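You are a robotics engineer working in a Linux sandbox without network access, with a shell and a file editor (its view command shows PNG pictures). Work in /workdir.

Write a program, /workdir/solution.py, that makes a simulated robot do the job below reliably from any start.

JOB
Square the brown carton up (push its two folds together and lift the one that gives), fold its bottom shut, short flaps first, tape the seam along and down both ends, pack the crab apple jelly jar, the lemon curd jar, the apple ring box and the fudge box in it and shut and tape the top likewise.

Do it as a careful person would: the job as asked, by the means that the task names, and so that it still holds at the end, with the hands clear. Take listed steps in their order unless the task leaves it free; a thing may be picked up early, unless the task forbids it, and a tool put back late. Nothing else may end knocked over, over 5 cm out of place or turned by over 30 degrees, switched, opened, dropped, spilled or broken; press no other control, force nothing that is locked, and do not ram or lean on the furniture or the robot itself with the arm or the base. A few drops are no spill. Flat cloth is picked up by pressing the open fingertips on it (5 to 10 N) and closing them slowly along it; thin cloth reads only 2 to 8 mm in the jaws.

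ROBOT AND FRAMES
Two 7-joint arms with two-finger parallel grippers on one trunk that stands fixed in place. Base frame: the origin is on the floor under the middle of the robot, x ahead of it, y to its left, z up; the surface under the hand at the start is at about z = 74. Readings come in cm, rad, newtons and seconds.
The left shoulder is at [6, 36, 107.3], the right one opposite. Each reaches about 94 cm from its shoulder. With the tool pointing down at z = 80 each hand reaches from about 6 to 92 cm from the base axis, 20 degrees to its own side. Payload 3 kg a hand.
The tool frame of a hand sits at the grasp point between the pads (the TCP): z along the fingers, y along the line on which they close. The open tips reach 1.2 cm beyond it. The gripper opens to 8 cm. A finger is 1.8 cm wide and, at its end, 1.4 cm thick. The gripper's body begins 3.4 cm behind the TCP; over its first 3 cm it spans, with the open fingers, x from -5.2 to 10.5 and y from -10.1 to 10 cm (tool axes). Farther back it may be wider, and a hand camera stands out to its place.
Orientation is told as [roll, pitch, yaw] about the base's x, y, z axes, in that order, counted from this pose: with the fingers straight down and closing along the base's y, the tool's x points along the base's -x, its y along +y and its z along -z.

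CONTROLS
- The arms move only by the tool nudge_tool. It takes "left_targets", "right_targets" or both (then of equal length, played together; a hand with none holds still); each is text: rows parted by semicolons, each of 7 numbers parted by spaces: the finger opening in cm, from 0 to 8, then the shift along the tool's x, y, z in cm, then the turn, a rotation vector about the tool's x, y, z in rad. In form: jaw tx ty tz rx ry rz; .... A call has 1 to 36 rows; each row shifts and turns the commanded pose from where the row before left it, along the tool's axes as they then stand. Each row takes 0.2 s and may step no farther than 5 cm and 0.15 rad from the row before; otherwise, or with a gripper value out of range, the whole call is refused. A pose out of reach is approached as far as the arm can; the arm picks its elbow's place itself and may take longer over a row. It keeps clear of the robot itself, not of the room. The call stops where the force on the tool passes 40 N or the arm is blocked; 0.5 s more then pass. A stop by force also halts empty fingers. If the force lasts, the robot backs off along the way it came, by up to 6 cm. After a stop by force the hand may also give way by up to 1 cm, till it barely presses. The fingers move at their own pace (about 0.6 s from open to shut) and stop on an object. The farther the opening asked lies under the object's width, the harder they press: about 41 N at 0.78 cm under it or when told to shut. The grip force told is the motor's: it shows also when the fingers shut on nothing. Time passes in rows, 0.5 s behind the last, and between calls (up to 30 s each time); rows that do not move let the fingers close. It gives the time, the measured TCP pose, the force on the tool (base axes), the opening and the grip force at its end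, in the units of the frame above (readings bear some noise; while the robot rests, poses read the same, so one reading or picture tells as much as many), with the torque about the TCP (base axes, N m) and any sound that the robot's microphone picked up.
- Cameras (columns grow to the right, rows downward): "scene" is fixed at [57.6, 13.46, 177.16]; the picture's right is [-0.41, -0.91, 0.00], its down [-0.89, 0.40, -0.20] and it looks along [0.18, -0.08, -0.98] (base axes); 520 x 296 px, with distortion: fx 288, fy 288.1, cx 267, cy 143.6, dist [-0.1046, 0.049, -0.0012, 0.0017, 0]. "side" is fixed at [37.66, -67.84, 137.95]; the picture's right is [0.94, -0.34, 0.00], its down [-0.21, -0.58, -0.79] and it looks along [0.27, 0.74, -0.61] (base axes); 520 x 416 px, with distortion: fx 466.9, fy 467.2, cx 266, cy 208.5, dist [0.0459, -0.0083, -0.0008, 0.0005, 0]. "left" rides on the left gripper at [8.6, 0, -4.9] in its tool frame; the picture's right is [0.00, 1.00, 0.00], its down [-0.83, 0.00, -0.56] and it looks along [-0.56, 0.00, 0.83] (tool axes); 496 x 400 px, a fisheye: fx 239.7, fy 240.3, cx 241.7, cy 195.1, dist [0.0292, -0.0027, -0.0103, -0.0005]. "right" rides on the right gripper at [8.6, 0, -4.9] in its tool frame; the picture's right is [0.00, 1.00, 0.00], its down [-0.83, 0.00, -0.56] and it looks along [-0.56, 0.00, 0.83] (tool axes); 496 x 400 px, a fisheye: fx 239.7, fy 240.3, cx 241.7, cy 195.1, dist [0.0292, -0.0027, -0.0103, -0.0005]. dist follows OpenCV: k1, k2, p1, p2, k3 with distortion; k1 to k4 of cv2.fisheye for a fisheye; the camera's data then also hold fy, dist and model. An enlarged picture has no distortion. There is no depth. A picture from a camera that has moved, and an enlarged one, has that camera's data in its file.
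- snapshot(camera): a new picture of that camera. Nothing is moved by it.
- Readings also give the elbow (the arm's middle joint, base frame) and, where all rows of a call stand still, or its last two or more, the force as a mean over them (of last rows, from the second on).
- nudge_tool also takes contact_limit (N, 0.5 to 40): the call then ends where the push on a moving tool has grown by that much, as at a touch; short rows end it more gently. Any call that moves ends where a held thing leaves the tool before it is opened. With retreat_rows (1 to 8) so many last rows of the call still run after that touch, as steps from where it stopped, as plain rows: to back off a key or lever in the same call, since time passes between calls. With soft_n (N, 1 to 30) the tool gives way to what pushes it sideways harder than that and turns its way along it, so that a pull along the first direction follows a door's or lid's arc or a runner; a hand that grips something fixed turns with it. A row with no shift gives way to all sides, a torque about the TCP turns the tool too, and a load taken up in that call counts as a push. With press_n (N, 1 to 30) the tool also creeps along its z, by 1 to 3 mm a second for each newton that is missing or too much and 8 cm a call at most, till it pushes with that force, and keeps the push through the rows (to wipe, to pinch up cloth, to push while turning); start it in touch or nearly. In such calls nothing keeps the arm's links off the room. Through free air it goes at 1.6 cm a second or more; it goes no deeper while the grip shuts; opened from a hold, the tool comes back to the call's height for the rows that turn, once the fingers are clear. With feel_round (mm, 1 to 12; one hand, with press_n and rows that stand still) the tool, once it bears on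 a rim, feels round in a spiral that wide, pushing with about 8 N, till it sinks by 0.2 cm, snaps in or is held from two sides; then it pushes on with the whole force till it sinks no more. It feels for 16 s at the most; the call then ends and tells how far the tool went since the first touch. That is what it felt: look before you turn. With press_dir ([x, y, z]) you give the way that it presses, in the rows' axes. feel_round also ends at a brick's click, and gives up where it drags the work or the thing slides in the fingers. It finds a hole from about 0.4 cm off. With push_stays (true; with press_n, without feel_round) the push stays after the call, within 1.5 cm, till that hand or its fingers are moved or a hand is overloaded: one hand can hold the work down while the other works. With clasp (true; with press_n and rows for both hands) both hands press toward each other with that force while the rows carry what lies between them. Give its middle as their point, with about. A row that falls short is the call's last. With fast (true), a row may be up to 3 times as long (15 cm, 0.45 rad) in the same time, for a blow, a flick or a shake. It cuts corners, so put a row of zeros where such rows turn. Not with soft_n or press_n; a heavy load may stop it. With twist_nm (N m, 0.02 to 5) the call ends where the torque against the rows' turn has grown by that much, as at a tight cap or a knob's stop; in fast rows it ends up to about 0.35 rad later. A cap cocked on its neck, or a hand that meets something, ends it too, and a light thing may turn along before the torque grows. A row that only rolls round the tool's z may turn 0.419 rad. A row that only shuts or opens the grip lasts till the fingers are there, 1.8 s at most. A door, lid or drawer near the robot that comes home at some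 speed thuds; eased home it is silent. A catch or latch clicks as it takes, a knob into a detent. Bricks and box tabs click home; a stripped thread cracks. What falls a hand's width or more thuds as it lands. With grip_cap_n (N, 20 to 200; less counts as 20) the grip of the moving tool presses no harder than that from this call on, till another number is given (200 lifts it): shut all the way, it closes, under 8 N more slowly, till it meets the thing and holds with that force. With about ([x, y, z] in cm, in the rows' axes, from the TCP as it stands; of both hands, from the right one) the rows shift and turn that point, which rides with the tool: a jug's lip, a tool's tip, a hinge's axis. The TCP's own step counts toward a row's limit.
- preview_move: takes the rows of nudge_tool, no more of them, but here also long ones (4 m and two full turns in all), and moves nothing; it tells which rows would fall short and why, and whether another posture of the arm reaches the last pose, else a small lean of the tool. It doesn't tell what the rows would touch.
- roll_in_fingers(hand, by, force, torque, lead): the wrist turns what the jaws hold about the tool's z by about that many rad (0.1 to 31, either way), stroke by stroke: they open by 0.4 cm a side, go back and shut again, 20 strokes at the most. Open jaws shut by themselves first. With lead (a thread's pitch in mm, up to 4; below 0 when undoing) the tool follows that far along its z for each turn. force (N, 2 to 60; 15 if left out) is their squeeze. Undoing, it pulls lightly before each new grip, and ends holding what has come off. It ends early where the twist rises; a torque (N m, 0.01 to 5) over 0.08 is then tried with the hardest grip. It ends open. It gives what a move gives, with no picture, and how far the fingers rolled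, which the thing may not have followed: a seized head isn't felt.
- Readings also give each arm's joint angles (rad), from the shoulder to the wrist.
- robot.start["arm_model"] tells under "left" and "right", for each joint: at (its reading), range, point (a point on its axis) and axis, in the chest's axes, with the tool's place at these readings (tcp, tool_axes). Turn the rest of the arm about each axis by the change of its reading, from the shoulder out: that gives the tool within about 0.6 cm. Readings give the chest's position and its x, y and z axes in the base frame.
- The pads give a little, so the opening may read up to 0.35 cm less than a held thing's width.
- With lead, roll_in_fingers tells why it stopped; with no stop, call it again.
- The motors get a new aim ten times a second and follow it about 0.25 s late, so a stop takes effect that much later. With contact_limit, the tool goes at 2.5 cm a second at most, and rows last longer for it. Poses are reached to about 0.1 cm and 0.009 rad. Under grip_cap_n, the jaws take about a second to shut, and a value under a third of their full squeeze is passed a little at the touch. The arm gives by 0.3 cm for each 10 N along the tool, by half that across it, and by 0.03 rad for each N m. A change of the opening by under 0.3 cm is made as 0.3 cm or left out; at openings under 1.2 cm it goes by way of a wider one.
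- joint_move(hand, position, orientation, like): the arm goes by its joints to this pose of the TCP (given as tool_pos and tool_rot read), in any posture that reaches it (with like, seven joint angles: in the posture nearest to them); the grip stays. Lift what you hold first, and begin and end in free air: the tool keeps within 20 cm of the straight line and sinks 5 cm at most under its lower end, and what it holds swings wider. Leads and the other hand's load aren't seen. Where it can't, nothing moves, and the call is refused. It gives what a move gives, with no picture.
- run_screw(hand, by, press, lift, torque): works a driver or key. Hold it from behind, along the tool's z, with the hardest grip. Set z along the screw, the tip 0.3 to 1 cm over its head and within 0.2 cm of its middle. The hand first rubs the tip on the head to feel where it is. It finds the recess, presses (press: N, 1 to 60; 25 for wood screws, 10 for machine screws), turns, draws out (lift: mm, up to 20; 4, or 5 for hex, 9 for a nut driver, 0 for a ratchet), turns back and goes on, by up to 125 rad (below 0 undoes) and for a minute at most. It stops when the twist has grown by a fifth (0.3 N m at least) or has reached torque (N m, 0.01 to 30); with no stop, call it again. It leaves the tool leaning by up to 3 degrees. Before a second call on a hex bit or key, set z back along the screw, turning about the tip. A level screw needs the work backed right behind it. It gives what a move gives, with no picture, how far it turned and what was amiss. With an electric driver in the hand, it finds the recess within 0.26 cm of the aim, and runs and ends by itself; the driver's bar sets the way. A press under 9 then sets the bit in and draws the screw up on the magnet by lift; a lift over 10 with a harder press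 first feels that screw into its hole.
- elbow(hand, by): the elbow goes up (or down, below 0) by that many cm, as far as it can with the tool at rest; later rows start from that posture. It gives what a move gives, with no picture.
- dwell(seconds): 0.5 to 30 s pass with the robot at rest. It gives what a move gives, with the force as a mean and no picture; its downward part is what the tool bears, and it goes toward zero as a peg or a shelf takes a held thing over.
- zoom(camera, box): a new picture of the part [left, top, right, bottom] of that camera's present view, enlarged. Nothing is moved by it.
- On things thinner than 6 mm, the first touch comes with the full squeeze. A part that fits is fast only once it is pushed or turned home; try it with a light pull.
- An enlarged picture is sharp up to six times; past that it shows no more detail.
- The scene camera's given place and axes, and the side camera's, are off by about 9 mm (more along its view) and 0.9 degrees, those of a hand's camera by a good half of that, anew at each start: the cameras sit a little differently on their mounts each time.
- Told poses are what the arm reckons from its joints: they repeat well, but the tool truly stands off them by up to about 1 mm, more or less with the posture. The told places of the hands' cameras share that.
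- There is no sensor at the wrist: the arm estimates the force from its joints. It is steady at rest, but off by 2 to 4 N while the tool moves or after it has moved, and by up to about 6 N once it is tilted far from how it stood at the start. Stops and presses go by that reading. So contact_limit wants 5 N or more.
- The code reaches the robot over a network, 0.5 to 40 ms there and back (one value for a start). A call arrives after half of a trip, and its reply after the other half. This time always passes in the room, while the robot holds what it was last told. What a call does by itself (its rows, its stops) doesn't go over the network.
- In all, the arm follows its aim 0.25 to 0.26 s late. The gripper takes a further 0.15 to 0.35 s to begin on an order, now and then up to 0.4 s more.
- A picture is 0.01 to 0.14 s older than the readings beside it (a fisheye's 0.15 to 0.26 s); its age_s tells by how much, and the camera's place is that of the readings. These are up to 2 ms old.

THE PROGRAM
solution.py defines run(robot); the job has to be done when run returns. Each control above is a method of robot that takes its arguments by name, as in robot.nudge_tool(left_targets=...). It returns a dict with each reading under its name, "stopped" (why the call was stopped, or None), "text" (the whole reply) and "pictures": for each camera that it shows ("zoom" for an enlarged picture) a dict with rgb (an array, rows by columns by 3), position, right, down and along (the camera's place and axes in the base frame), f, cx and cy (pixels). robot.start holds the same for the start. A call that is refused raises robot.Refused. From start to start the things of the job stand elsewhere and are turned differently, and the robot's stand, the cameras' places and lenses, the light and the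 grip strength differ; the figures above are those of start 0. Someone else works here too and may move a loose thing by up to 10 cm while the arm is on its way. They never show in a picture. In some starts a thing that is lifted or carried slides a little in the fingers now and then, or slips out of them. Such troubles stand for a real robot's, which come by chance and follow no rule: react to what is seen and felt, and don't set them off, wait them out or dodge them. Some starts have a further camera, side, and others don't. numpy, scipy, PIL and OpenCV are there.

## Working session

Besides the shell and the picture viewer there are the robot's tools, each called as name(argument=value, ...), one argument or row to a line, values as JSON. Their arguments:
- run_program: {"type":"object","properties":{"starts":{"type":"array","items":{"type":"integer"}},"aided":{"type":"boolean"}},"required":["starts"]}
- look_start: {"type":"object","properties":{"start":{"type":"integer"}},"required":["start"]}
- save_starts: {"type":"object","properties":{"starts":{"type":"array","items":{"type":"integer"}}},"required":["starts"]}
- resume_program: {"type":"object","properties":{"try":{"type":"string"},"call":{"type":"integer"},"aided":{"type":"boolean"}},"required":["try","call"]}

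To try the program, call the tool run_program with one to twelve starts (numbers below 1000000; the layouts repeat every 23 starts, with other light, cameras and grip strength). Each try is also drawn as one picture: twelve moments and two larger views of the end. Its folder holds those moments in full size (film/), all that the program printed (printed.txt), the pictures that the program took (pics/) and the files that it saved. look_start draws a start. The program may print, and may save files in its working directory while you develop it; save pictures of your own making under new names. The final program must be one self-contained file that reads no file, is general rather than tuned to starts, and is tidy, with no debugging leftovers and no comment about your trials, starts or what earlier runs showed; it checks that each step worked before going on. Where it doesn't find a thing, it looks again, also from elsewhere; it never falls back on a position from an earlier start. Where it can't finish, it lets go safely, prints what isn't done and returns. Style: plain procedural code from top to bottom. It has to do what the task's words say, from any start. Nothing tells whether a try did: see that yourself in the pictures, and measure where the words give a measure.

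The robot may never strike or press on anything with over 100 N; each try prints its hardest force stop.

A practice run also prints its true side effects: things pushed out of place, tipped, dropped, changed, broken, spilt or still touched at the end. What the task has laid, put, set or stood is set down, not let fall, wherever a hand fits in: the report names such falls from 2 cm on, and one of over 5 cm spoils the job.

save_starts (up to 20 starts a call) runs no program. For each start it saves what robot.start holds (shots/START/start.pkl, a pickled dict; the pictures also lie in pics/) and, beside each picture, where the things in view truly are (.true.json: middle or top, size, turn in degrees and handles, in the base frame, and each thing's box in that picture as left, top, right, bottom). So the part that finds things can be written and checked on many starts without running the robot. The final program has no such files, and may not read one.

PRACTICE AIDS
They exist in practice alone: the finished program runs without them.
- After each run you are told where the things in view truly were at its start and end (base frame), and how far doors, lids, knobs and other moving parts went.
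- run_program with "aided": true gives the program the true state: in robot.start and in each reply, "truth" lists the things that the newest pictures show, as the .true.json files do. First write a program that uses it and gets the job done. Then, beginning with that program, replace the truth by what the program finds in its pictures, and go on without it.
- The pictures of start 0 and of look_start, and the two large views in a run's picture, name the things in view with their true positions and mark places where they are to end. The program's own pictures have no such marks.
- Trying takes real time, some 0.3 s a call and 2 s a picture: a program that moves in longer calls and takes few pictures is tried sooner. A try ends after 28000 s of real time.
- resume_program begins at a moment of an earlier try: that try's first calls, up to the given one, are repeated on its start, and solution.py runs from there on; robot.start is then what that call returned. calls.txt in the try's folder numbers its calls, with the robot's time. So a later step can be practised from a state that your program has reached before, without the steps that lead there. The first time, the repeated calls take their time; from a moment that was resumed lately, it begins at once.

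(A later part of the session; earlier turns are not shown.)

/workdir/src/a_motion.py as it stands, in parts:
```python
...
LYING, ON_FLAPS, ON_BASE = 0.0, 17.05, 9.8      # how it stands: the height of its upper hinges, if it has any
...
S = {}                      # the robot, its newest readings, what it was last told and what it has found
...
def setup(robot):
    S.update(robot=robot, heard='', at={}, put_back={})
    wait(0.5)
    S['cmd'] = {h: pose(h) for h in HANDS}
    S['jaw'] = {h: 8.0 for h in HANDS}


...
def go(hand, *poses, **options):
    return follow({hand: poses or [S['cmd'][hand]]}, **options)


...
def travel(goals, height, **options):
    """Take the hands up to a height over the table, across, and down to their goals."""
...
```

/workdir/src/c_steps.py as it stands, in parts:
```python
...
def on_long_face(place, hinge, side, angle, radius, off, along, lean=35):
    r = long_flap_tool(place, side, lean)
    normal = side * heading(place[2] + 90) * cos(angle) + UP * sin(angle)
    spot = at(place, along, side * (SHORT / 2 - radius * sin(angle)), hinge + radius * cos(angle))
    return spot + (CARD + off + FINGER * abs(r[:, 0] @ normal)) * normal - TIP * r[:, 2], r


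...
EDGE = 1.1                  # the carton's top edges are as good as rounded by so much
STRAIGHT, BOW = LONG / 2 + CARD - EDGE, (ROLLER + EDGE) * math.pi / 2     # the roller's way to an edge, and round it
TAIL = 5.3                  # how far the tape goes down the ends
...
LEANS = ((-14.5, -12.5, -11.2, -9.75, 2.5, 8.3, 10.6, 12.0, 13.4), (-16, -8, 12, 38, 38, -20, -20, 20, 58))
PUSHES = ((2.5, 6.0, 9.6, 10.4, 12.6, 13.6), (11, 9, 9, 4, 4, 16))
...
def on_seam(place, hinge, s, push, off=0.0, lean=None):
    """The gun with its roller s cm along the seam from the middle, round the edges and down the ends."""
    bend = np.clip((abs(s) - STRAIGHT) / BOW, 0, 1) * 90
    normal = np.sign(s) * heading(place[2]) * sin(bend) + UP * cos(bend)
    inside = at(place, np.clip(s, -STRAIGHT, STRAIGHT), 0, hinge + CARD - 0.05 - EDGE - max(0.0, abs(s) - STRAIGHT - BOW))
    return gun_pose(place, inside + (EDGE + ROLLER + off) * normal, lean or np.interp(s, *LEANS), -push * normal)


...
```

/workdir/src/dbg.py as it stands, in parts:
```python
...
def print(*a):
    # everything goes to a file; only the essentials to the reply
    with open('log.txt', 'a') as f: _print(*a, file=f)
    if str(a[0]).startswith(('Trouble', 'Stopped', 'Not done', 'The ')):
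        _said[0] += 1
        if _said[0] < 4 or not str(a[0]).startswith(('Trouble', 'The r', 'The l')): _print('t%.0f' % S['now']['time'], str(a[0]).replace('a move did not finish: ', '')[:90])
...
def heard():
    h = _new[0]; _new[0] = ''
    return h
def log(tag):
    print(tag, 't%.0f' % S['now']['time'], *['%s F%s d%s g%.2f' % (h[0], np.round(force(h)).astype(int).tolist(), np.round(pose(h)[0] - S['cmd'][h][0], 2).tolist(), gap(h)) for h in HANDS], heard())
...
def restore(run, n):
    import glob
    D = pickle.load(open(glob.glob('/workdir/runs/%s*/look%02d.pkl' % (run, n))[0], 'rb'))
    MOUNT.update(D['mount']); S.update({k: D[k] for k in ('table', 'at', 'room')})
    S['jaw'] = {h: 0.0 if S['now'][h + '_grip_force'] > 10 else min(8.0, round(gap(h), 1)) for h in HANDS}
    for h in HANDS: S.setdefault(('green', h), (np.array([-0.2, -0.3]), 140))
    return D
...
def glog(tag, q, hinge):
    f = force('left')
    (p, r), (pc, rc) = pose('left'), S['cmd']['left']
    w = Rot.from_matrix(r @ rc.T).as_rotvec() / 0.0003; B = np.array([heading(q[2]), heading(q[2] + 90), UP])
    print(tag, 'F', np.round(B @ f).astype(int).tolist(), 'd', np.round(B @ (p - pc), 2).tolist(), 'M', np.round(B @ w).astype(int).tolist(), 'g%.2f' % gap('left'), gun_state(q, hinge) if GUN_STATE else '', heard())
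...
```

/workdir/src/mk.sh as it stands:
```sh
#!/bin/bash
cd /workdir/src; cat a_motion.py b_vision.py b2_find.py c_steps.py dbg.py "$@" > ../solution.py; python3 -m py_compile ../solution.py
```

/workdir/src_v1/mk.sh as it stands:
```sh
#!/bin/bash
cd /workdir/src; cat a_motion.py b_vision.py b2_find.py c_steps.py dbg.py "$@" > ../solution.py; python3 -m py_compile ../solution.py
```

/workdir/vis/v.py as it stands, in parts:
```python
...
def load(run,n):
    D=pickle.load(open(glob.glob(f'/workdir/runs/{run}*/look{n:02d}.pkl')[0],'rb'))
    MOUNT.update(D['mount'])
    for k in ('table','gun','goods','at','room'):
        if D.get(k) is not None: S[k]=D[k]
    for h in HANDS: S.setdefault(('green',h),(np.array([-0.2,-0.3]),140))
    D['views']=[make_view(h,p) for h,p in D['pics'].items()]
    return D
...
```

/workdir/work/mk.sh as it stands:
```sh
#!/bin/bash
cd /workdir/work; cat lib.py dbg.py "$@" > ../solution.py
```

View /tmp/a.png

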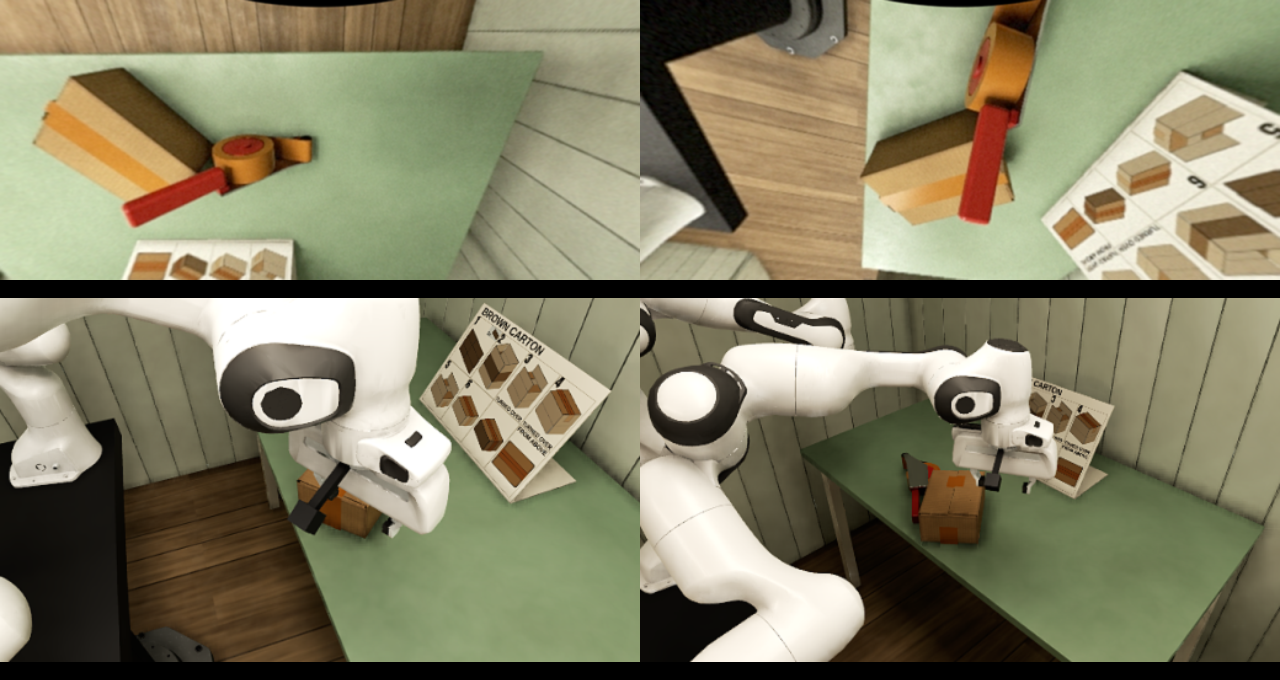

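```bash
cd /workdir; cat > src/t11.py <<'E'


def run(robot):
    setup(robot); restore('067_start116', 36)
    S['roller'] = np.array([18.57, -3.35, -0.35]); S['gun gap'] = 2.2
    q = np.array([67.7, -1.0, 38.5, 2.5, 90, 90, 90, 90]); hinge = ON_BASE
    def steady(off):
        return on_long_face(q, hinge, -1, 90, 1.8, off, -2.0, lean=38)
    def roll(first, last):
        way = np.linspace(first, last, round((last - first) * 2.5) + 1)[1:]
        go('left', *[on_seam(q, hinge, s, np.interp(s, *PUSHES)) for s in way], turn=0.05)
    end = STRAIGHT + BOW - EDGE + TAIL
    travel({'right': steady(4)}, hinge + 8, jaw=8)
    for off in (0.4, 0.2, 0, -0.2, -0.4, -0.6):
        go('right', steady(off), step=0.8); log('steady %.1f' % off)
    go('left', *[on_seam(q, hinge, s, 0, off, LEANS[1][0]) for s, off in ((-9, 5), (-12, 3), (-end, 2))], step=3, turn=0.1)
    go('left', on_seam(q, hinge, -end, 11), step=0.4)
    glog('near wall', q, hinge)
    for s in np.arange(-end + 0.25, -14.5, 0.25):
        go('left', on_seam(q, hinge, s, 11)); print('depth %.2f' % (5.0 - end - s), heard())
    roll(s, 12.0)
    glog('corner', q, hinge); log('')
    roll(12.0, 15)
    glog('far', q, hinge); log('')
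    for s in np.arange(15.25, end + 0.8, 0.25):
        go('left', on_seam(q, hinge, s, 16)); print('depth %.2f' % (5.0 - end + s), heard())
    go('left', on_seam(q, hinge, s, 6, lean=40), turn=0.04)
    glog('cut', q, hinge)
E
src/mk.sh t11.py
```

```text
(no output)
```

resume_program(
  try="067_start116",
  call=399,
  aided=true,
)

```text
start 116: the program ran to its end; ended at 1000 s after 40 calls; force stops 0; side effects: preserves carton front top is still touched; parcel gun is still touched; picture: runs/068_start116/film.png
truly, at the start (base frame, cm): brown carton middle [70.0, 3.7, 74.2], turned -77.0 degrees; crab apple jelly jar middle [73.1, 24.5, 77.1], turned -38.0 degrees; brown carton inside top [65.9, 2.7, 81.8], turned -77.0 degrees; lemon curd jar middle [84.3, -23.4, 77.1], turned 99.0 degrees; apple ring box middle [90.6, 13.6, 77.0], turned -57.0 degrees; fudge box middle [76.0, -29.7, 76.0], turned -94.0 degrees; brown carton right bottom flap middle [66.1, -15.7, 74.4], turned to -0.0 degrees (shut 90.0, open 0.0); brown carton back bottom flap middle [65.0, -12.9, 75.1], turned to 0.0 degrees (shut 90.0, open 0.0); brown carton right wall middle [74.1, -13.9, 74.4], turned to 2.0 degrees (shut 90.0, open 0.0); brown carton back wall middle [73.4, -10.9, 75.1], turned to 178.0 degrees (shut 90.0, open 0.0); brown carton left wall middle [69.3, 6.6, 74.8], turned to 2.0 degrees (shut 90.0, open 0.0); brown carton left bottom flap middle [61.2, 4.7, 74.8], turned to 0.0 degrees (shut 90.0, open 0.0); brown carton left top flap middle [77.3, 8.5, 74.8], turned to 0.0 degrees (shut 90.0, open 0.0); red tape gun middle [84.6, 40.8, 76.9], turned 5.0 degrees; brown carton front bottom flap middle [61.6, 1.7, 74.2], turned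 to 0.0 degrees (shut 90.0, open 0.0); brown carton front top flap middle [78.4, 5.7, 74.2], turned to 0.0 degrees (shut 90.0, open 0.0)
truly, at the end (base frame, cm): brown carton middle [72.8, -6.8, 79.0], turned -142.0 degrees; crab apple jelly jar middle [65.7, -6.7, 77.8], turned -57.0 degrees; brown carton inside top [68.0, -0.8, 74.8], turned -142.0 degrees; lemon curd jar middle [61.6, -1.6, 77.8], turned -131.0 degrees; apple ring box middle [73.0, 2.2, 77.7], turned -52.0 degrees; fudge box middle [67.5, 0.3, 76.3], turned 129.0 degrees; brown carton front top flap middle [70.4, -3.8, 83.8], turned to 90.0 degrees (shut 90.0, open 0.0); red tape gun middle [81.0, 9.5, 92.1], turned -142.0 degrees; brown carton right top flap middle [62.3, -5.1, 83.4], turned to 89.7 degrees (shut 90.0, open 0.0); brown carton back top flap middle [65.1, 1.9, 83.8], turned to 90.0 degrees (shut 90.0, open 0.0); brown carton left top flap middle [73.3, 3.2, 83.4], turned to 89.7 degrees (shut 90.0, open 0.0); brown carton front bottom flap middle [70.4, -3.8, 74.2], turned to 90.0 degrees (shut 90.0, open 0.0); brown carton right wall middle [59.4, -7.6, 79.0], turned to 87.5 degrees (shut 90.0, open 0.0); brown carton right bottom flap middle [62.3, -5.1, 74.5], turned to 89.7 degrees (shut 90.0, open 0.0); brown carton back bottom flap middle [65.1, 1.9, 74.2], turned to 90.0 degrees (shut 90.0, open 0.0); brown carton left bottom flap middle [73.3, 3.2, 74.5], turned to 89.7 degrees (shut 90.0, open 0.0)
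truly, parts that move: brown carton right bottom flap turns from 90 (shut) to 0 (open) degrees: -0 at the start, -0 to 114 on the way, 89.7 at the end; brown carton back bottom flap turns from 90 (shut) to 0 (open) degrees: 0 at the start, -1.5 to 90.3 on the way, 90 at the end; brown carton right wall turns from 90 (shut) to 0 (open) degrees: 2 at the start, 2 to 135 on the way, 87.5 at the end; brown carton back wall turns from 90 (shut) to 0 (open) degrees: 178 at the start, 45 to 178 on the way, 92.5 at the end; brown carton left wall turns from 90 (shut) to 0 (open) degrees: 2 at the start, 2 to 135 on the way, 87.5 at the end; brown carton left bottom flap turns from 90 (shut) to 0 (open) degrees: 0 at the start, 0 to 112.4 on the way, 89.7 at the end; brown carton left top flap turns from 90 (shut) to 0 (open) degrees: 0 at the start, -123.5 to 103.8 on the way, 89.7 at the end; brown carton front bottom flap turns from 90 (shut) to 0 (open) degrees: 0 at the start, -1.2 to 90.3 on the way, 90 at the end
```

```bash
cd /workdir; cut -c1-150 runs/068_start116/log.txt
```

```text
steady 0.4 t942 l F[0, 0, -4] d[0.0, 0.0, 0.01] g2.20 r F[2, -1, 2] d[-0.11, 0.01, -0.09] g7.99 
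steady 0.2 t943 l F[0, 0, -4] d[0.01, -0.01, 0.0] g2.20 r F[1, -2, 2] d[-0.05, -0.04, -0.01] g7.99 
steady 0.0 t944 l F[0, 0, -4] d[0.01, 0.0, 0.0] g2.20 r F[1, -2, 2] d[-0.06, -0.02, -0.02] g7.99 
steady -0.2 t944 l F[0, 0, -4] d[0.0, -0.01, 0.01] g2.20 r F[0, -2, 4] d[-0.02, -0.02, 0.04] g7.97 
steady -0.4 t945 l F[0, 0, -4] d[-0.01, 0.0, 0.01] g2.20 r F[1, -2, 8] d[-0.02, -0.02, 0.23] g7.97 
steady -0.6 t946 l F[0, 0, -4] d[-0.02, 0.0, 0.02] g2.20 r F[0, -2, 10] d[-0.02, -0.03, 0.43] g7.97 
near wall F [-4, 0, -3] d [-0.47, 0.06, 0.27] M [-22, 115, -23] g2.21   rip, snap, rip
depth 4.75  snap, rip
depth 4.50 
depth 4.25 
depth 4.00 
depth 3.75  rip
depth 3.50 
depth 3.25 
depth 3.00 
depth 2.75 
depth 2.50 
depth 2.25 
depth 2.00 
corner F [2, 0, -2] d [0.14, 0.08, -0.34] M [0, -76, 10] g2.21   rip, rip, rip rip, rip, rip, rip, rip rip, rip, rip
 t984 l F[2, 2, -2] d[0.06, 0.15, -0.34] g2.21 r F[-1, -3, 12] d[-0.01, -0.02, 0.42] g7.97 
far F [8, -1, -2] d [0.3, 0.12, -0.17] M [7, -115, 7] g2.28   rip
 t988 l F[7, 4, -2] d[0.16, 0.28, -0.17] g2.28 r F[0, -3, 12] d[-0.02, -0.02, 0.42] g7.97 
depth 2.69 
depth 2.94 
depth 3.19  rip
depth 3.44 
depth 3.69 
depth 3.94 
depth 4.19  snap, rip
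depth 4.44 
depth 4.69 
depth 4.94 
depth 5.19  rip
depth 5.44 
depth 5.69 
cut F [6, 2, -1] d [0.26, -0.02, -0.04] M [-3, -49, 7] g2.28   snap
```

```bash
cd /workdir; for s in 117 118 116 113; do echo $s; grep -E "fold_long" runs/067_start$s/joints.txt | awk '{t=substr($1,2)+0; if(t>700) print}' | head -8 | sed -E 's/<shut|<fold_longs//g; s/ g[0-9.]+\/[0-9]+//g; s/, /,/g' | grep -v "^t[0-9]* rest\|travel<rest" | cut -c1-200; done; cat vis/dry.py | head -80
```

```text
117
t819 travel l [-1.15,-0.35,1.2,2.22,0.37,1.08,-0.69] p[56.0,30.0,106.1] F[0,-1,-2] r [-2.11,-0.94,2.25,1.39,0.93,1.3,-2.27] p[69.4,-3.8,90.6] F[0,0,1]
t822 fold_longs l [-1.15,-0.35,1.2,2.22,0.37,1.08,-0.69] p[56.0,30.0,106.1] F[0,-2,-2] r [-2.13,-1.02,2.29,1.4,0.98,1.23,-2.3] p[69.3,-4.0,85.1] F[-2,-1,5]
t826 travel<fold_long l [-0.48,0.47,0.9,2.19,-0.42,0.3,-0.21] p[62.1,8.5,94.0] F[0,1,-1] r [-2.13,-1.02,2.29,1.39,0.98,1.23,-2.3] p[69.4,-3.9,85.1] F[0,0,4]
t834 fold_long l [-0.18,0.67,0.62,2.02,-0.56,0.09,-0.11] p[66.0,3.7,88.4] F[-2,1,0] r [-2.13,-1.02,2.29,1.4,0.98,1.23,-2.3] p[69.4,-3.9,85.1] F[-1,0,3]
t836 fold_long l [-0.15,0.7,0.57,2.03,-0.57,0.03,-0.1] p[65.6,4.2,86.1] F[1,-2,7] r [-2.13,-1.02,2.29,1.4,0.98,1.23,-2.3] p[69.4,-3.9,85.1] F[0,0,2]
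t838 fold_longs l [-0.15,0.7,0.56,2.03,-0.57,0.03,-0.1] p[65.6,4.2,86.1] F[2,-1,5] r [-2.09,-0.91,2.21,1.37,0.91,1.36,-2.25] p[69.4,-3.9,94.2] F[0,0,2]
t839 travel<fold_long l [-0.15,0.7,0.56,2.03,-0.57,0.03,-0.1] p[65.6,4.2,86.0] F[0,0,7] r [-2.42,-1.02,2.32,1.08,1.03,1.6,-2.31] p[74.1,-9.6,93.9] F[0,0,1]
118
t838 travel l [-1.01,-0.26,1.08,2.23,0.27,1.05,-0.61] p[56.0,30.0,106.0] F[0,0,1] r [-2.13,-0.94,2.28,1.37,0.91,1.29,-2.25] p[69.8,-3.5,90.7] F[0,0,0]
t840 fold_longs l [-1.01,-0.26,1.08,2.23,0.27,1.05,-0.61] p[56.0,30.0,106.0] F[0,0,0] r [-2.15,-1.02,2.32,1.36,0.96,1.22,-2.28] p[69.8,-3.5,85.2] F[0,1,3]
t844 travel<fold_long l [-0.46,0.45,0.87,2.2,-0.38,0.28,-0.24] p[62.1,8.7,94.0] F[1,0,3] r [-2.15,-1.02,2.32,1.37,0.96,1.22,-2.28] p[69.8,-3.5,85.2] F[0,2,2]
t852 fold_long l [-0.19,0.65,0.63,2.03,-0.5,0.11,-0.15] p[66.0,4.2,88.7] F[0,0,5] r [-2.15,-1.02,2.32,1.37,0.96,1.22,-2.28] p[69.8,-3.5,85.2] F[0,1,2]
t854 fold_long l [-0.15,0.69,0.56,2.04,-0.52,0.05,-0.14] p[65.6,4.6,86.2] F[3,-3,14] r [-2.15,-1.02,2.32,1.37,0.96,1.22,-2.28] p[69.8,-3.5,85.2] F[0,2,1]
t857 fold_longs l [-0.14,0.69,0.56,2.04,-0.52,0.05,-0.13] p[65.6,4.6,86.2] F[3,-2,14] r [-2.12,-0.91,2.24,1.35,0.89,1.35,-2.24] p[69.8,-3.5,94.2] F[0,0,-1]
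t858 travel<fold_long l [-0.15,0.69,0.56,2.04,-0.52,0.05,-0.13] p[65.6,4.6,86.1] F[5,-2,12] r [-2.44,-1.02,2.35,1.06,1.01,1.59,-2.3] p[74.2,-8.9,94.1] F[-1,0,0]
116
t830 travel l [-1.12,-0.33,1.17,2.23,0.35,1.07,-0.67] p[56.0,30.0,106.1] F[0,0,0] r [-0.26,1.03,1.01,1.39,-0.67,1.17,-1.48] p[69.9,-3.7,90.6] F[0,-1,0]
t832 fold_longs l [-1.12,-0.33,1.17,2.23,0.35,1.07,-0.67] p[56.0,30.0,106.1] F[0,0,0] r [-0.23,1.1,0.95,1.4,-0.7,1.09,-1.48] p[70.0,-3.8,85.1] F[1,-1,2]
t836 travel<fold_long l [-1.88,-0.44,2.3,2.11,1.07,0.54,-1.25] p[62.6,8.8,93.9] F[0,0,0] r [-0.23,1.1,0.95,1.4,-0.7,1.09,-1.48] p[70.0,-3.7,85.2] F[1,0,3]
t845 fold_long l [-1.67,-1.05,1.98,1.88,1.84,0.89,-1.48] p[67.2,2.9,88.4] F[1,0,5] r [-0.23,1.1,0.95,1.4,-0.7,1.09,-1.48] p[70.0,-3.8,85.1] F[1,-1,1]
t848 fold_long l [-1.59,-1.32,1.84,1.9,2.06,1.08,-1.45] p[67.0,3.1,85.5] F[3,-3,8] r [-0.23,1.1,0.94,1.4,-0.7,1.09,-1.48] p[70.0,-3.8,85.0] F[1,-1,0]
t849 fold_longs l [-1.59,-1.32,1.84,1.9,2.06,1.08,-1.45] p[67.0,3.1,85.5] F[4,-3,7] r [-0.27,0.99,1.04,1.38,-0.65,1.23,-1.48] p[69.9,-3.8,94.2] F[0,-1,1]
113
t812 travel l [-1.17,-0.36,1.21,2.22,0.38,1.08,-0.69] p[56.0,30.1,106.0] F[0,0,0] r [-0.24,1.04,1.0,1.36,-0.66,1.19,-1.5] p[70.1,-3.2,90.7] F[1,0,0]
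t815 fold_longs l [-1.17,-0.36,1.21,2.22,0.38,1.08,-0.69] p[56.0,30.1,106.0] F[-1,0,0] r [-0.22,1.12,0.96,1.37,-0.71,1.12,-1.49] p[70.0,-3.4,85.2] F[-3,-2,3]
t818 travel<fold_long l [-1.87,-0.45,2.28,2.11,1.08,0.55,-1.25] p[62.7,9.1,93.9] F[1,-1,-1] r [-0.22,1.12,0.96,1.37,-0.71,1.12,-1.49] p[70.0,-3.4,85.2] F[-2,0,3]
t827 fold_long l [-1.64,-1.14,1.91,1.89,1.91,0.96,-1.47] p[67.4,3.2,88.4] F[0,0,2] r [-0.22,1.12,0.96,1.37,-0.71,1.12,-1.49] p[70.0,-3.4,85.1] F[0,-1,1]
t830 fold_long l [-1.58,-1.38,1.8,1.91,2.1,1.13,-1.43] p[67.2,3.4,85.5] F[3,-3,7] r [-0.22,1.12,0.96,1.37,-0.71,1.12,-1.49] p[70.1,-3.4,85.1] F[0,-1,0]
t831 fold_longs l [-1.58,-1.38,1.8,1.91,2.1,1.13,-1.43] p[67.2,3.4,85.5] F[1,-3,8] r [-0.25,0.99,1.02,1.35,-0.63,1.24,-1.5] p[70.1,-3.3,94.2] F[0,0,0]
"""dry run of the steps with a kinematic stand-in for the robot"""
exec(open("/workdir/vis/v.py").read())
import inspect
exec(open('/workdir/work/kin.py').read().replace('from lib import *',''),globals())
def seg(a,b,c,d):
    t=np.linspace(0,1,15)[:,None]
    return np.linalg.norm((a+(b-a)*t)[:,None]-(c+(d-c)*t)[None],axis=2).min()
HS=np.array([[0.5,8,-5.6,3.5],[0.5,-8,-5.6,3.5],[2.3,0,-6.5,8.06],[7.96,0,-7,4.9],[3.17,1.97,-17.2,8.5]])
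FS=np.array([[-10.7,2.1,2.3,8.67],[-0.6,5.5,0.1,7.5],[-22,0,2,7.5],[0,0,0,6]])
def arm_gap(Ka,Kb,a):
    c=Ka[0]+(HS[:,:3]*[1,1 if a=='left' else -1,1])@Ka[1].T
    u,sd=unit(Kb[2][4]-Kb[2][3]),Kb[3][5]
    sd=unit(sd-u*(sd@u)); w=np.cross(u,sd); sd=sd*(1 if a=='left' else -1)
    d=np.vstack([Kb[2][4]+FS[:,:3]@np.array([u,sd,w]),Kb[2][6]]); r=np.r_[FS[:,3],2.9]
    D=np.linalg.norm(c[:,None]-d[None],axis=2)-HS[:,3,None]-r[None]
    return round(float(D.min()),1),a[0]+'%d-%d'%np.unravel_index(D.argmin(),D.shape)
exec(open('/workdir/work/col.py').read())
class Fake:
    def __init__(s):
        s.q={h:_M[h]['at'].copy() for h in HANDS}; s.p={h:fk(h,s.q[h])[:2] for h in HANDS}; s.jaw={h:8.0 for h in HANDS}; s.t=0; s.log={}; s.held=None
    def reply(s):
        r={'text':'','stopped':None,'time':s.t}
        for h in HANDS:
            r[h+'_tool_pos']=s.p[h][0]; r[h+'_tool_rot']=Rot.from_matrix(s.p[h][1]@DOWN).as_euler('xyz'); r[h+'_contact_force']=[0,0,0]
            r[h+'_finger_gap']=s.jaw[h] or s.held or 0; r[h+'_grip_force']=0; r[h+'_joint angles']=s.q[h]
        return r
    def dwell(s,seconds): s.t+=seconds; return s.reply()
    def nudge_tool(s,**k):
        st=[f for f in inspect.stack() if f.filename=='sol' and f.function not in('follow','go','both','travel','attempt','press','call','approach','<dictcomp>','<listcomp>')]
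        tag=(st[0].function,st[0].lineno) if st else ('?',0)
        R={h:np.array([[float(x) for x in row.split()] for row in k[h+'_targets'].split(';')]) for h in HANDS if h+'_targets' in k}
        L=s.log.setdefault(tag,dict(err=0,m=9,j='',d=(99,''),reach=0,t=0))
        for i in range(len(next(iter(R.values())))):
            for h,rw in R.items():
                p,r=s.p[h]; s.jaw[h]=rw[i,0]; s.p[h]=(p+r@rw[i,1:4],r@Rot.from_rotvec(rw[i,4:]).as_matrix())
                s.q[h],e=ik(h,*s.p[h],s.q[h],it=25); L['err']=max(L['err'],e)
                m=margin(h,s.q[h])
                if m.min()<L['m']: L['m']=m.min(); L['j']=h[0]+str(m.argmin()+1)
            K={h:fk(h,s.q[h]) for h in HANDS}
            for h in R: L['reach']=max(L['reach'],np.linalg.norm(K[h][2][4]-K[h][2][0]))
            for a,b in(HANDS,HANDS[::-1]):
                L['d']=min(L['d'],arm_gap(K[a],K[b],a))
            if np.linalg.norm(K['left'][0]-K['right'][0])<30: L['hh']=min(L.get('hh',(99,)),hands_gap(s.p['left'],s.p['right'],s.jaw['left'],s.jaw['right']))
            s.t+=0.2; L['t']+=0.2
        s.t+=0.5; return s.reply()
    def joint_move(s,hand,position,orientation,like):
        Q3[hand]=min(like[2],0.97); s.q[hand],e=ik(hand,*s.p[hand],like,it=25); s.t+=2; return s.reply()
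    def brief(s,tag=''):
        G={}
        for (f,_),L in s.log.items():
            g=G.setdefault(f,dict(err=0,m=(9,''),d=(99,''),reach=0,hh=(99,)))
            g.update(err=max(g['err'],L['err']),m=min(g['m'],(round(float(L['m']),2),L['j'])),d=min(g['d'],L['d']),reach=max(g['reach'],L['reach']),hh=min(g['hh'],L.get('hh',(99,))))
        for f,g in G.items():
            if g['err']>0.15 or g['m'][0]<0.2 or g['d'][0]<4.5 or g['reach']>70.8 or g['hh'][0]<1.5: print(tag,f,'err %.1f reach %.1f'%(g['err'],g['reach']),g['m'],g['d'],g['hh'])
        s.log={}
    def show(s,every=False):
        for tag,L in s.log.items():
            if every or L['err']>0.15 or L['m']<0.15 or L['d'][0]<3 or L['reach']>70.5 or L.get('hh',(99,))[0]<1.5:
                print('%-16s %4d err %.1f margin %.2f %s arm-arm %s reach %.1f t %.0f'%(*tag,L['err'],L['m'],L['j'],L['d'],L['reach'],L['t']),L.get('hh',''))
        s.log={}
def log(tag): pass
def glog(*a): pass
Fake.Refused=ZeroDivisionError
def touch_down(q,hinge,s,lean): go('left',on_seam(q,hinge,s,0,0,lean))
def force(h): return np.array([0,10*SIDE[h],0.])
def look(*h): return []
def find_carton(views,q,hinge): return np.array(q,float),1.0
def find_gun(views): F.held=2.2; return S['at'][GUN]
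def find_good(name,views): F.held=GOODS[name]['size'][1]; return S['at'][name]
def is_packed(*a): return True
def is_taped(*a): return True
F=Fake(); setup(F)
if __name__=='__main__':
    X=float(sys.argv[1]); S['table']=(X-9.5,-70,69)
    S['at']={GUN:np.array([75.4,38.2,5]),'fudge box':np.array([76,-50,0.]),'apple ring box':np.array([65.3,31.5,0]),'crab apple jelly jar':np.array([66.1,57,0]),'lemon curd jar':np.array([67.2,-61,0])}
    Q3W=0.4
    for k in (0,3,6,9): look_round(k)
    F.brief('round')
    rest(swing=0.1)
    q=np.array([*station('flat'),2.]); q=square_up(q); F.held=0.3; q=stand_up(q); F.brief()
```

```bash
cd /workdir; show(){ awk -v a=$2 -v b=$3 '{t=substr($1,2)+0; if(t>=a&&t<=b) print}' runs/067_start$1/joints.txt | sed -E 's/<shut|<fold_longs//g; s/ g[0-9.]+\/[0-9]+//g; s/, /,/g' | cut -c1-200; }; show 117 840 886; echo; show 116 850 880; cat work/kin.py | head -60
```

```text
t847 fold_long l [-0.15,0.7,0.56,2.03,-0.57,0.03,-0.1] p[65.6,4.2,86.0] F[0,-1,6] r [-2.35,-1.03,2.38,1.22,1.18,1.58,-2.35] p[69.4,-3.8,88.1] F[0,0,7]
t849 fold_long l [-0.14,0.7,0.56,2.03,-0.57,0.03,-0.1] p[65.6,4.2,86.0] F[0,-1,6] r [-2.37,-1.08,2.39,1.2,1.2,1.56,-2.37] p[69.7,-4.1,85.5] F[-4,4,10]
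t859 wait l [-0.14,0.7,0.56,2.03,-0.57,0.03,-0.1] p[65.6,4.2,86.0] F[0,-1,6] r [-2.37,-1.08,2.39,1.2,1.2,1.56,-2.37] p[69.7,-4.1,85.5] F[-3,4,10]
t861 fold_longs l [-0.3,0.61,0.76,2.05,-0.54,0.17,-0.12] p[65.7,4.1,92.6] F[0,0,-2] r [-2.35,-1.0,2.34,1.2,1.16,1.63,-2.33] p[69.8,-4.4,92.1] F[-1,1,1]
t864 travel<see<see l [-0.53,0.87,1.19,1.24,-0.39,1.47,-1.36] p[72.9,16.2,110.1] F[0,0,-3] r [-1.11,-0.55,1.31,2.19,0.97,1.01,-1.22] p[57.8,-14.4,109.0] F[0,1,1]
t865 wait<look<look l [-0.53,0.87,1.19,1.24,-0.39,1.47,-1.36] p[72.9,16.3,110.1] F[0,0,-3] r [-1.11,-0.55,1.31,2.19,0.97,1.01,-1.22] p[57.9,-14.4,109.1] F[0,1,1]
t870 travel<rest l [-1.84,0.29,2.02,2.23,-0.3,1.05,-0.18] p[56.0,30.0,105.9] F[0,0,-2] r [-1.37,-0.66,1.31,2.19,0.68,1.23,-0.91] p[56.0,-30.0,106.0] F[0,1,1]
t873 rest l [-1.03,-0.26,1.1,2.23,0.27,1.06,-0.61] p[56.0,29.9,106.0] F[-1,0,-2] r [-1.37,-0.66,1.31,2.19,0.68,1.23,-0.91] p[56.0,-30.1,106.0] F[0,0,1]
t877 travel l [-1.03,-0.27,1.1,2.23,0.27,1.06,-0.61] p[56.0,30.0,106.0] F[0,-1,-3] r [-2.18,-0.91,2.36,1.35,0.84,1.27,-2.22] p[70.1,-3.5,90.7] F[0,1,3]
t880 fold_longs l [-1.03,-0.27,1.1,2.23,0.27,1.06,-0.61] p[55.9,30.0,106.0] F[0,0,-3] r [-2.19,-0.99,2.39,1.36,0.9,1.2,-2.26] p[70.0,-3.4,85.3] F[-2,2,9]
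t883 travel<fold_long l [-0.53,0.46,0.95,2.13,-0.38,0.34,-0.2] p[64.3,8.5,97.5] F[0,0,-3] r [-2.19,-0.99,2.39,1.36,0.9,1.2,-2.26] p[70.0,-3.4,85.3] F[-2,2,10]
t884 back_off l [-0.52,0.46,0.95,2.13,-0.38,0.34,-0.2] p[64.4,8.5,97.5] F[-1,0,-2] r [-2.19,-0.99,2.39,1.36,0.9,1.2,-2.26] p[70.0,-3.4,85.3] F[-2,2,10]
t886 back_off l [-0.73,0.35,1.17,2.14,-0.23,0.45,-0.3] p[63.6,9.3,103.3] F[0,0,-1] r [-2.19,-0.99,2.39,1.36,0.9,1.2,-2.26] p[70.0,-3.4,85.3] F[-2,2,10]
t886 back_off l [-0.73,0.35,1.17,2.14,-0.23,0.45,-0.3] p[63.6,9.3,103.3] F[0,0,-1] r [-2.19,-0.99,2.39,1.36,0.9,1.2,-2.26] p[70.0,-3.4,85.3] F[-2,2,10]

t851 travel<fold_long l [-1.59,-1.32,1.84,1.9,2.05,1.08,-1.45] p[67.0,3.2,85.5] F[3,-3,8] r [-0.3,1.14,1.05,1.12,-0.5,1.39,-1.7] p[74.4,-9.4,94.0] F[1,0,1]
t859 fold_long l [-1.59,-1.32,1.84,1.9,2.05,1.08,-1.45] p[67.0,3.2,85.5] F[3,-3,7] r [-0.32,1.25,1.09,1.25,-0.45,1.25,-1.68] p[70.0,-3.7,87.7] F[0,0,7]
t860 fold_long l [-1.59,-1.32,1.84,1.9,2.05,1.08,-1.45] p[67.0,3.2,85.5] F[3,-3,7] r [-0.31,1.28,1.07,1.23,-0.45,1.24,-1.7] p[70.3,-4.1,85.5] F[-2,1,7]
t871 wait l [-1.59,-1.32,1.84,1.9,2.05,1.08,-1.45] p[67.0,3.2,85.5] F[3,-3,7] r [-0.31,1.28,1.07,1.23,-0.45,1.24,-1.7] p[70.3,-4.1,85.5] F[-2,1,7]
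t873 fold_longs l [-1.55,-1.24,1.74,1.93,1.93,1.12,-1.4] p[66.9,3.3,92.0] F[0,-1,0] r [-0.34,1.2,1.13,1.23,-0.43,1.32,-1.66] p[70.4,-4.3,92.2] F[1,-1,1]
t876 travel<see<see l [-2.21,-1.05,1.66,1.22,1.41,1.9,-2.1] p[73.3,16.2,109.4] F[1,-1,-1] r [-1.49,0.34,1.9,2.25,-0.19,0.68,-0.45] p[58.4,-14.3,109.0] F[1,1,1]
t877 wait<look<look l [-2.21,-1.05,1.66,1.22,1.41,1.9,-2.1] p[73.3,16.2,109.4] F[0,-1,-1] r [-1.49,0.34,1.9,2.25,-0.19,0.68,-0.45] p[58.4,-14.2,109.0] F[1,1,0]
"""offline arm model"""
import pickle
from lib import *
_st = pickle.load(open('/workdir/shots/0/start.pkl', 'rb'))
AM = _st['arm_model']; CH = np.array([0, 0, 107.31])
Q3 = {'left': 0.0, 'right': 0.0}; Q3W = 0.03
def _rv(a, t):
    K = np.array([[0, -a[2], a[1]], [a[2], 0, -a[0]], [-a[1], a[0], 0]])
    return np.eye(3) + math.sin(t) * K + (1 - math.cos(t)) * K @ K
_M = {h: dict(at=np.array(m['at']), ax=[unit(a) for a in m['axis']], pt=np.array(m['point']), tcp=np.array(m['tcp']), R=np.array(m['tool_axes']).T, rng=np.array(m['range'])) for h, m in AM.items()}
def fk(h, q):
    m = _M[h]; R = np.eye(3); t = np.zeros(3); P = []; A = []
    for i in range(7):
        P.append(R @ m['pt'][i] + t + CH); A.append(R @ m['ax'][i])
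        Ri = _rv(m['ax'][i], q[i] - m['at'][i])
        t = R @ (m['pt'][i] - Ri @ m['pt'][i]) + t; R = R @ Ri
    return R @ m['tcp'] + t + CH, R @ m['R'], np.array(P), np.array(A)
def margin(h, q):
    r = _M[h]['rng']; return np.minimum(q - r[:, 0], r[:, 1] - q)
def ik(h, p, R, q0=None, it=150, centre=0.05):
    m = _M[h]; q = (m['at'] if q0 is None else np.array(q0, float)).copy(); r = m['rng']
    for k in range(it):
        pp, RR, P, A = fk(h, q)
        e = np.r_[(p - pp) / 30, Rot.from_matrix(R @ RR.T).as_rotvec()]
        J = np.vstack([np.cross(A, pp - P).T / 30, A.T])
        Ji = J.T @ np.linalg.inv(J @ J.T + 1e-3 * np.eye(6))
        g = np.exp(-(q - r[:, 0]) / 0.3) - np.exp(-(r[:, 1] - q) / 0.3)
        g[2] -= Q3W * (q[2] - Q3[h])
        dq = Ji @ e + (np.eye(7) - Ji @ J) @ g * (centre * 10 if k < it - 15 else 0)
        n = np.abs(dq).max()
        q = np.clip(q + dq * min(1, 0.25 / (n + 1e-9)), r[:, 0], r[:, 1])
        if n < 1e-4: break
    pp, RR, P, A = fk(h, q)
    return q, np.linalg.norm(p - pp) + 30 * Rot.from_matrix(R @ RR.T).magnitude()
def track(h, poses, q0=None, verbose=True):
    q = q0; out = []
    for i, (p, R) in enumerate(poses):
        q, e = ik(h, np.array(p, float), R, q, it=150 if i == 0 else 40)
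        P = fk(h, q)[2]
        if verbose: print(np.round(p, 1), 'q', np.round(q, 2), 'err %.1f' % e, 'm %.2f' % margin(h, q).min(), 'elbow', np.round(P[3]), 'wrist', np.round(P[4]))
        out.append((q, e))
    return out
```

```bash
cd /workdir; for s in 117 118 113 115; do echo $s; grep -E "^(held|left long|right long|look 3[345] |shorts)" runs/067_start$s/log.txt | awk '{for(i=1;i<=NF;i++) if($i ~ /^t[0-9]+$/ && substr($i,2)+0>750) print}' | head -7| cut -c1-170; done; python - <<'E'
import pickle,numpy as np
st=pickle.load(open('/workdir/shots/0/start.pkl','rb'))
for h in ('left','right'):
    m=st['arm_model'][h]; print(h,np.round(m['range'],2).tolist()); print(np.round(m['axis'],2).tolist()); print(np.round(m['point'],1).tolist(), np.round(m['at'],2))
E
```

```text
117
look 33 t770 upright [67.3, -1.1, 39.0, 2.2, -10.0, -10.2, -12.5, -11.0] err [-0.0, -0.1, 0.1, -0.2, -0.7, -0.9, 0.6, 0.5] [0.63, 0.63] 
shorts down t802 l F[-1, 1, 1] d[0.03, -0.0, 0.22] g7.95 r F[-1, 1, 6] d[-0.05, -0.15, 0.18] g7.95 
look 34 t810 upright [67.4, -1.1, 39.2, 2.5, 53.5, -10.4, 53.1, -10.8] err [0.0, -0.0, 0.3, 0.4, 1.3, -1.0, 0.0, 0.8] [0.66, 0.66] 
held t822 l F[0, -2, -3] d[-0.01, 0.0, 0.08] g7.95 r F[-3, -2, 5] d[-0.14, -0.28, 0.1] g7.89 
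left long t836 l F[2, -2, 7] d[-0.78, 0.93, 1.05] g3.96 r F[-1, 1, 2] d[-0.1, -0.17, 0.06] g7.95 
right long t859 l F[1, -1, 6] d[-0.8, 1.0, 0.91] g3.96 r F[-4, 4, 10] d[-0.21, 0.14, 0.37] g3.96 
look 35 t865 upright [68.0, -0.8, 39.5, 2.2, 89.5, 26.5, 88.1, 39.1] err [-0.0, -0.1, -0.2, 0.4, 1.1, -0.1, 0.0, 0.1] [0.67, 0.67] 
118
look 33 t788 upright [67.6, -0.9, 39.6, 2.1, -10.6, -11.5, -11.6, -6.7] err [0.0, 0.0, 0.3, -0.2, -1.3, -0.4, 0.4, 1.4] [0.59, 0.59] 
shorts down t821 l F[3, 1, 6] d[-0.01, 0.07, -0.0] g7.97 r F[-1, -1, 4] d[-0.05, -0.08, 0.26] g7.97 
look 34 t829 upright [67.6, -0.9, 39.7, 2.3, 55.1, -11.7, 53.0, -6.5] err [0.0, 0.1, 0.4, -0.0, 1.0, -0.6, 1.5, 1.6] [0.64, 0.64] 
held t840 l F[1, 0, 1] d[-0.04, 0.0, -0.01] g7.99 r F[0, 2, 4] d[0.07, -0.02, 0.2] g7.97 
left long t854 l F[4, -3, 15] d[-0.97, 1.14, 1.08] g3.98 r F[0, 2, 1] d[0.04, -0.03, 0.15] g7.99 
right long t878 l F[5, -2, 11] d[-1.09, 1.22, 0.97] g3.99 r F[-5, 5, 9] d[-0.08, 0.22, 0.39] g3.99 
look 35 t884 upright [67.7, -1.0, 39.5, 2.2, 89.0, 19.8, 88.5, 40.2] err [0.0, -0.0, 0.2, -0.1, 0.6, -0.5, 0.6, 0.8] [0.62, 0.61] 
113
shorts down t793 l F[0, 2, 2] d[0.13, 0.14, 0.23] g7.98 r F[0, -2, 5] d[-0.09, -0.13, 0.11] g7.98 
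look 33 t801 upright [68.0, -0.7, 38.8, 2.2, 53.3, -11.9, 53.9, -7.7] err [0.1, 0.1, 0.4, 0.2, 0.7, -0.9, 0.7, 1.4] [0.65, 0.65] 
held t815 l F[-2, 1, 0] d[-0.03, 0.06, 0.03] g8.01 r F[-4, -3, 4] d[-0.07, 0.01, 0.22] g7.90 
left long t830 l F[3, -3, 8] d[0.09, -0.17, 0.41] g4.00 r F[0, -1, 1] d[-0.06, -0.0, 0.08] g7.98 
right long t853 l F[2, -1, 7] d[0.05, -0.12, 0.38] g4.00 r F[-3, 3, 10] d[-0.26, 0.32, 0.42] g4.00 
look 34 t859 upright [68.8, 0.0, 40.9, 2.3, 88.5, 38.9, 87.9, 40.0] err [0.1, 0.1, 0.4, -0.0, 0.1, -0.5, -0.5, 0.2] [0.69, 0.69] 
look 35 t878 gun [62.5, 41.5, -1.0] err [-0.1, -0.0, 1.0]  
115
shorts down t794 l F[2, 1, 6] d[0.01, -0.02, 0.2] g7.98 r F[-3, 0, 2] d[0.01, -0.11, 0.01] g7.98 
look 33 t803 upright [67.8, -1.3, 38.0, 2.5, 54.6, -11.2, 56.6, -9.3] err [0.0, -0.1, -0.1, 0.1, 1.6, -0.7, 1.4, 1.5] [0.66, 0.66] 
held t817 l F[2, -1, 2] d[0.02, -0.05, 0.03] g8.00 r F[-4, 0, 2] d[0.02, -0.16, -0.01] g8.00 
left long t832 l F[4, -4, 9] d[0.05, -0.22, 0.36] g4.00 r F[-2, 2, 2] d[0.02, -0.15, -0.03] g8.00 
right long t855 l F[3, -2, 8] d[0.0, -0.17, 0.36] g4.00 r F[-10, 6, 12] d[-0.2, 0.24, 0.39] g4.02 
look 34 t861 upright [68.4, -0.7, 39.7, 2.1, 89.5, 39.0, 89.2, 39.8] err [0.0, -0.0, -0.0, -0.0, 1.1, 0.1, 0.8, 0.6] [0.68, 0.67] 
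look 35 t879 gun [63.7, 42.0, 1.6] err [0.1, -0.1, 0.6]  
left [[-2.86, 2.86], [-1.73, 1.73], [-2.86, 2.86], [0.1, 3.04], [-2.86, 2.86], [-0.58, 3.12], [-3.65, 2.08]]
[[0.0, 0.0, -1.0], [0.14, 0.99, 0.0], [0.2, -0.03, -0.98], [0.23, 0.97, 0.02], [-0.8, 0.18, 0.57], [0.22, 0.98, 0.0], [-0.0, -0.0, 1.0]]
[[6.0, 36.0, 0.0], [6.0, 36.0, 0.0], [-0.3, 36.9, 31.0], [7.6, 34.9, 32.6], [43.0, 26.8, 17.6], [43.0, 26.8, 17.6], [51.5, 24.9, 6.9]] [ 0.14 -0.2   0.1   2.38  0.02  0.97  0.22]
right [[-2.86, 2.86], [-1.73, 1.73], [-2.86, 2.86], [0.1, 3.04], [-2.86, 2.86], [-0.58, 3.12], [-3.65, 2.08]]
[[0.0, 0.0, 1.0], [-0.22, 0.98, 0.0], [0.12, 0.03, 0.99], [-0.32, 0.95, 0.01], [0.81, 0.28, -0.51], [-0.32, 0.95, 0.0], [0.0, 0.0, -1.0]]
[[6.0, -36.0, 0.0], [6.0, -36.0, 0.0], [9.9, -35.1, 31.4], [17.6, -32.5, 30.3], [52.9, -20.6, 17.8], [52.9, -20.6, 17.8], [61.2, -17.8, 7.1]] [ 0.22  0.13  0.1   1.98 -0.01  1.03  0.33]
```

```bash
cd /workdir/vis; cat > jt.py <<'E'
# per step: which elbow branches were used, smallest |q6|, smallest limit margin
import re,sys,glob,collections,numpy as np
R=np.array([[-2.86,2.86],[-1.73,1.73],[-2.86,2.86],[0.1,3.04],[-2.86,2.86],[-0.58,3.12],[-3.65,2.08]])
T=collections.OrderedDict()
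for f in sorted(sum((glob.glob('/workdir/runs/%s*/joints.txt'%a) for a in sys.argv[1:]),[])):
    stage='b'; seen=collections.defaultdict(dict)
    for l in open(f):
        w=l.split(' ',2); names=w[1].split('<')
        if 'splay' in names: stage='t'
        names=[n for n in names if n not in('travel','approach','wait','look','roll','press','feel')]
        if not names or names[0] in('back_off','setup','rest'): continue
        Q=[np.array(eval(x)) for x in re.findall(r' ?[lr] (\[[^\]]*\])',w[2])]
        for h,q in zip('lr',Q):
            seen[stage+' '+names[0],h].setdefault('q',[]).append(q)
    for k,v in seen.items():
        q=np.array(v['q']); m=np.minimum(q-R[:,0],R[:,1]-q); i=abs(q[:,1]).argmax()
        T.setdefault(k[0],{}).setdefault(k[1],[]).append(('+' if q[i,1]>0 else '-',abs(q[:,5]).min(),m.min(),m.min(axis=0).argmin()+1))
for k,v in T.items():
    print('%-16s'%k,*['%s %s q6>%.2f lim %.2f(j%d) |'%(h,''.join(x[0] for x in v[h]),min(x[1] for x in v[h]),*min(x[2:] for x in v[h])) for h in 'lr'])
E
python jt.py 067
```

```text
b look_round     l ++++++++ q6>0.92 lim 0.92(j4) | r ++++++++ q6>0.92 lim 0.92(j4) |
b pick           l ++++++++ q6>0.26 lim 0.23(j2) | r ++++++++ q6>0.42 lim 0.56(j2) |
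b carry          l ++++++++ q6>0.04 lim 0.45(j6) | r ++++++++ q6>0.38 lim 0.71(j2) |
b see            l ++++++++ q6>0.85 lim 0.89(j2) | r ++++++++ q6>0.47 lim 0.62(j4) |
b drag           l ++++++++ q6>0.65 lim 0.60(j2) | r ++++++++ q6>0.35 lim 0.77(j2) |
b open_up        l ++++++++ q6>0.48 lim 0.75(j2) | r ++++++++ q6>0.51 lim 1.03(j2) |
b roll_over      l ++++++++ q6>0.96 lim 0.29(j7) | r ++++++++ q6>1.36 lim 0.33(j7) |
b carry_by_flap  l -------- q6>1.05 lim 0.81(j4) | r ++++++++ q6>1.10 lim 0.72(j2) |
b fold_shorts    l ++++++++ q6>0.72 lim 0.45(j7) | r -------- q6>1.24 lim 0.69(j3) |
b fold_longs     l ++++++++ q6>0.12 lim 0.70(j6) | r ++++++++ q6>1.16 lim 0.56(j2) |
b fold_long      l ++++++++ q6>0.12 lim 0.70(j6) | r ++++++++ q6>1.16 lim 0.56(j2) |
b take_gun       l ++++++++ q6>0.02 lim 0.10(j7) | r -------- q6>1.05 lim 0.81(j4) |
b tack           l ++++++++ q6>0.03 lim 0.44(j7) | r ++++++++ q6>0.39 lim 0.90(j4) |
b touch_down     l ++++++++ q6>0.44 lim 1.02(j6) | r ++++++++ q6>0.39 lim 0.90(j4) |
b lay_strip      l ++++++++ q6>0.13 lim -0.02(j5) | r ++++++++ q6>1.27 lim 0.47(j2) |
b put_back       l -+++++++ q6>0.00 lim 0.02(j7) | r -------- q6>1.05 lim 0.81(j4) |
t splay          l ++++++++ q6>0.42 lim 0.58(j2) | r ++++++++ q6>0.32 lim 0.60(j2) |
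t see            l -+--+-++ q6>1.28 lim 0.40(j1) | r +++----- q6>0.60 lim 0.75(j4) |
t pick           l -------- q6>0.69 lim 0.06(j1) | r ++++++++ q6>0.57 lim 0.60(j2) |
t carry          l -------- q6>1.00 lim 0.38(j3) | r ++++++++ q6>0.89 lim 0.51(j7) |
t pack           l -------- q6>1.06 lim 0.49(j3) | r ++++++++ q6>1.05 lim 0.42(j7) |
t raise_flaps    l ------- q6>0.38 lim 0.26(j3) | r +++---- q6>0.43 lim 0.40(j3) |
t fold_shorts    l +++++++ q6>0.62 lim 0.41(j7) | r ------- q6>1.13 lim 0.59(j3) |
t fold_longs     l ---+-++ q6>0.01 lim 0.35(j2) | r +++++-- q6>1.09 lim 0.38(j3) |
t fold_long      l ---+-++ q6>0.01 lim 0.35(j2) | r +++++-- q6>1.09 lim 0.38(j3) |
t take_gun       l +++++++ q6>0.01 lim 0.14(j7) | r ------- q6>1.05 lim 0.80(j4) |
t tack           l +++++++ q6>0.03 lim 0.43(j7) | r +++++-- q6>0.27 lim 0.70(j3) |
t touch_down     l +++++++ q6>0.32 lim 0.90(j6) | r +++++-- q6>0.27 lim 0.70(j3) |
t lay_strip      l +++++++ q6>0.01 lim 0.00(j5) | r +++++-- q6>1.16 lim 0.35(j2) |
t put_back       l -++++-+ q6>0.00 lim 0.00(j7) | r ------- q6>1.05 lim 0.80(j4) |
t tape           l ++++++ q6>0.39 lim 0.97(j6) | r ------ q6>1.05 lim 0.80(j4) |
t look_round     l + q6>0.93 lim 0.82(j4) | r + q6>0.89 lim 0.83(j4) |
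```

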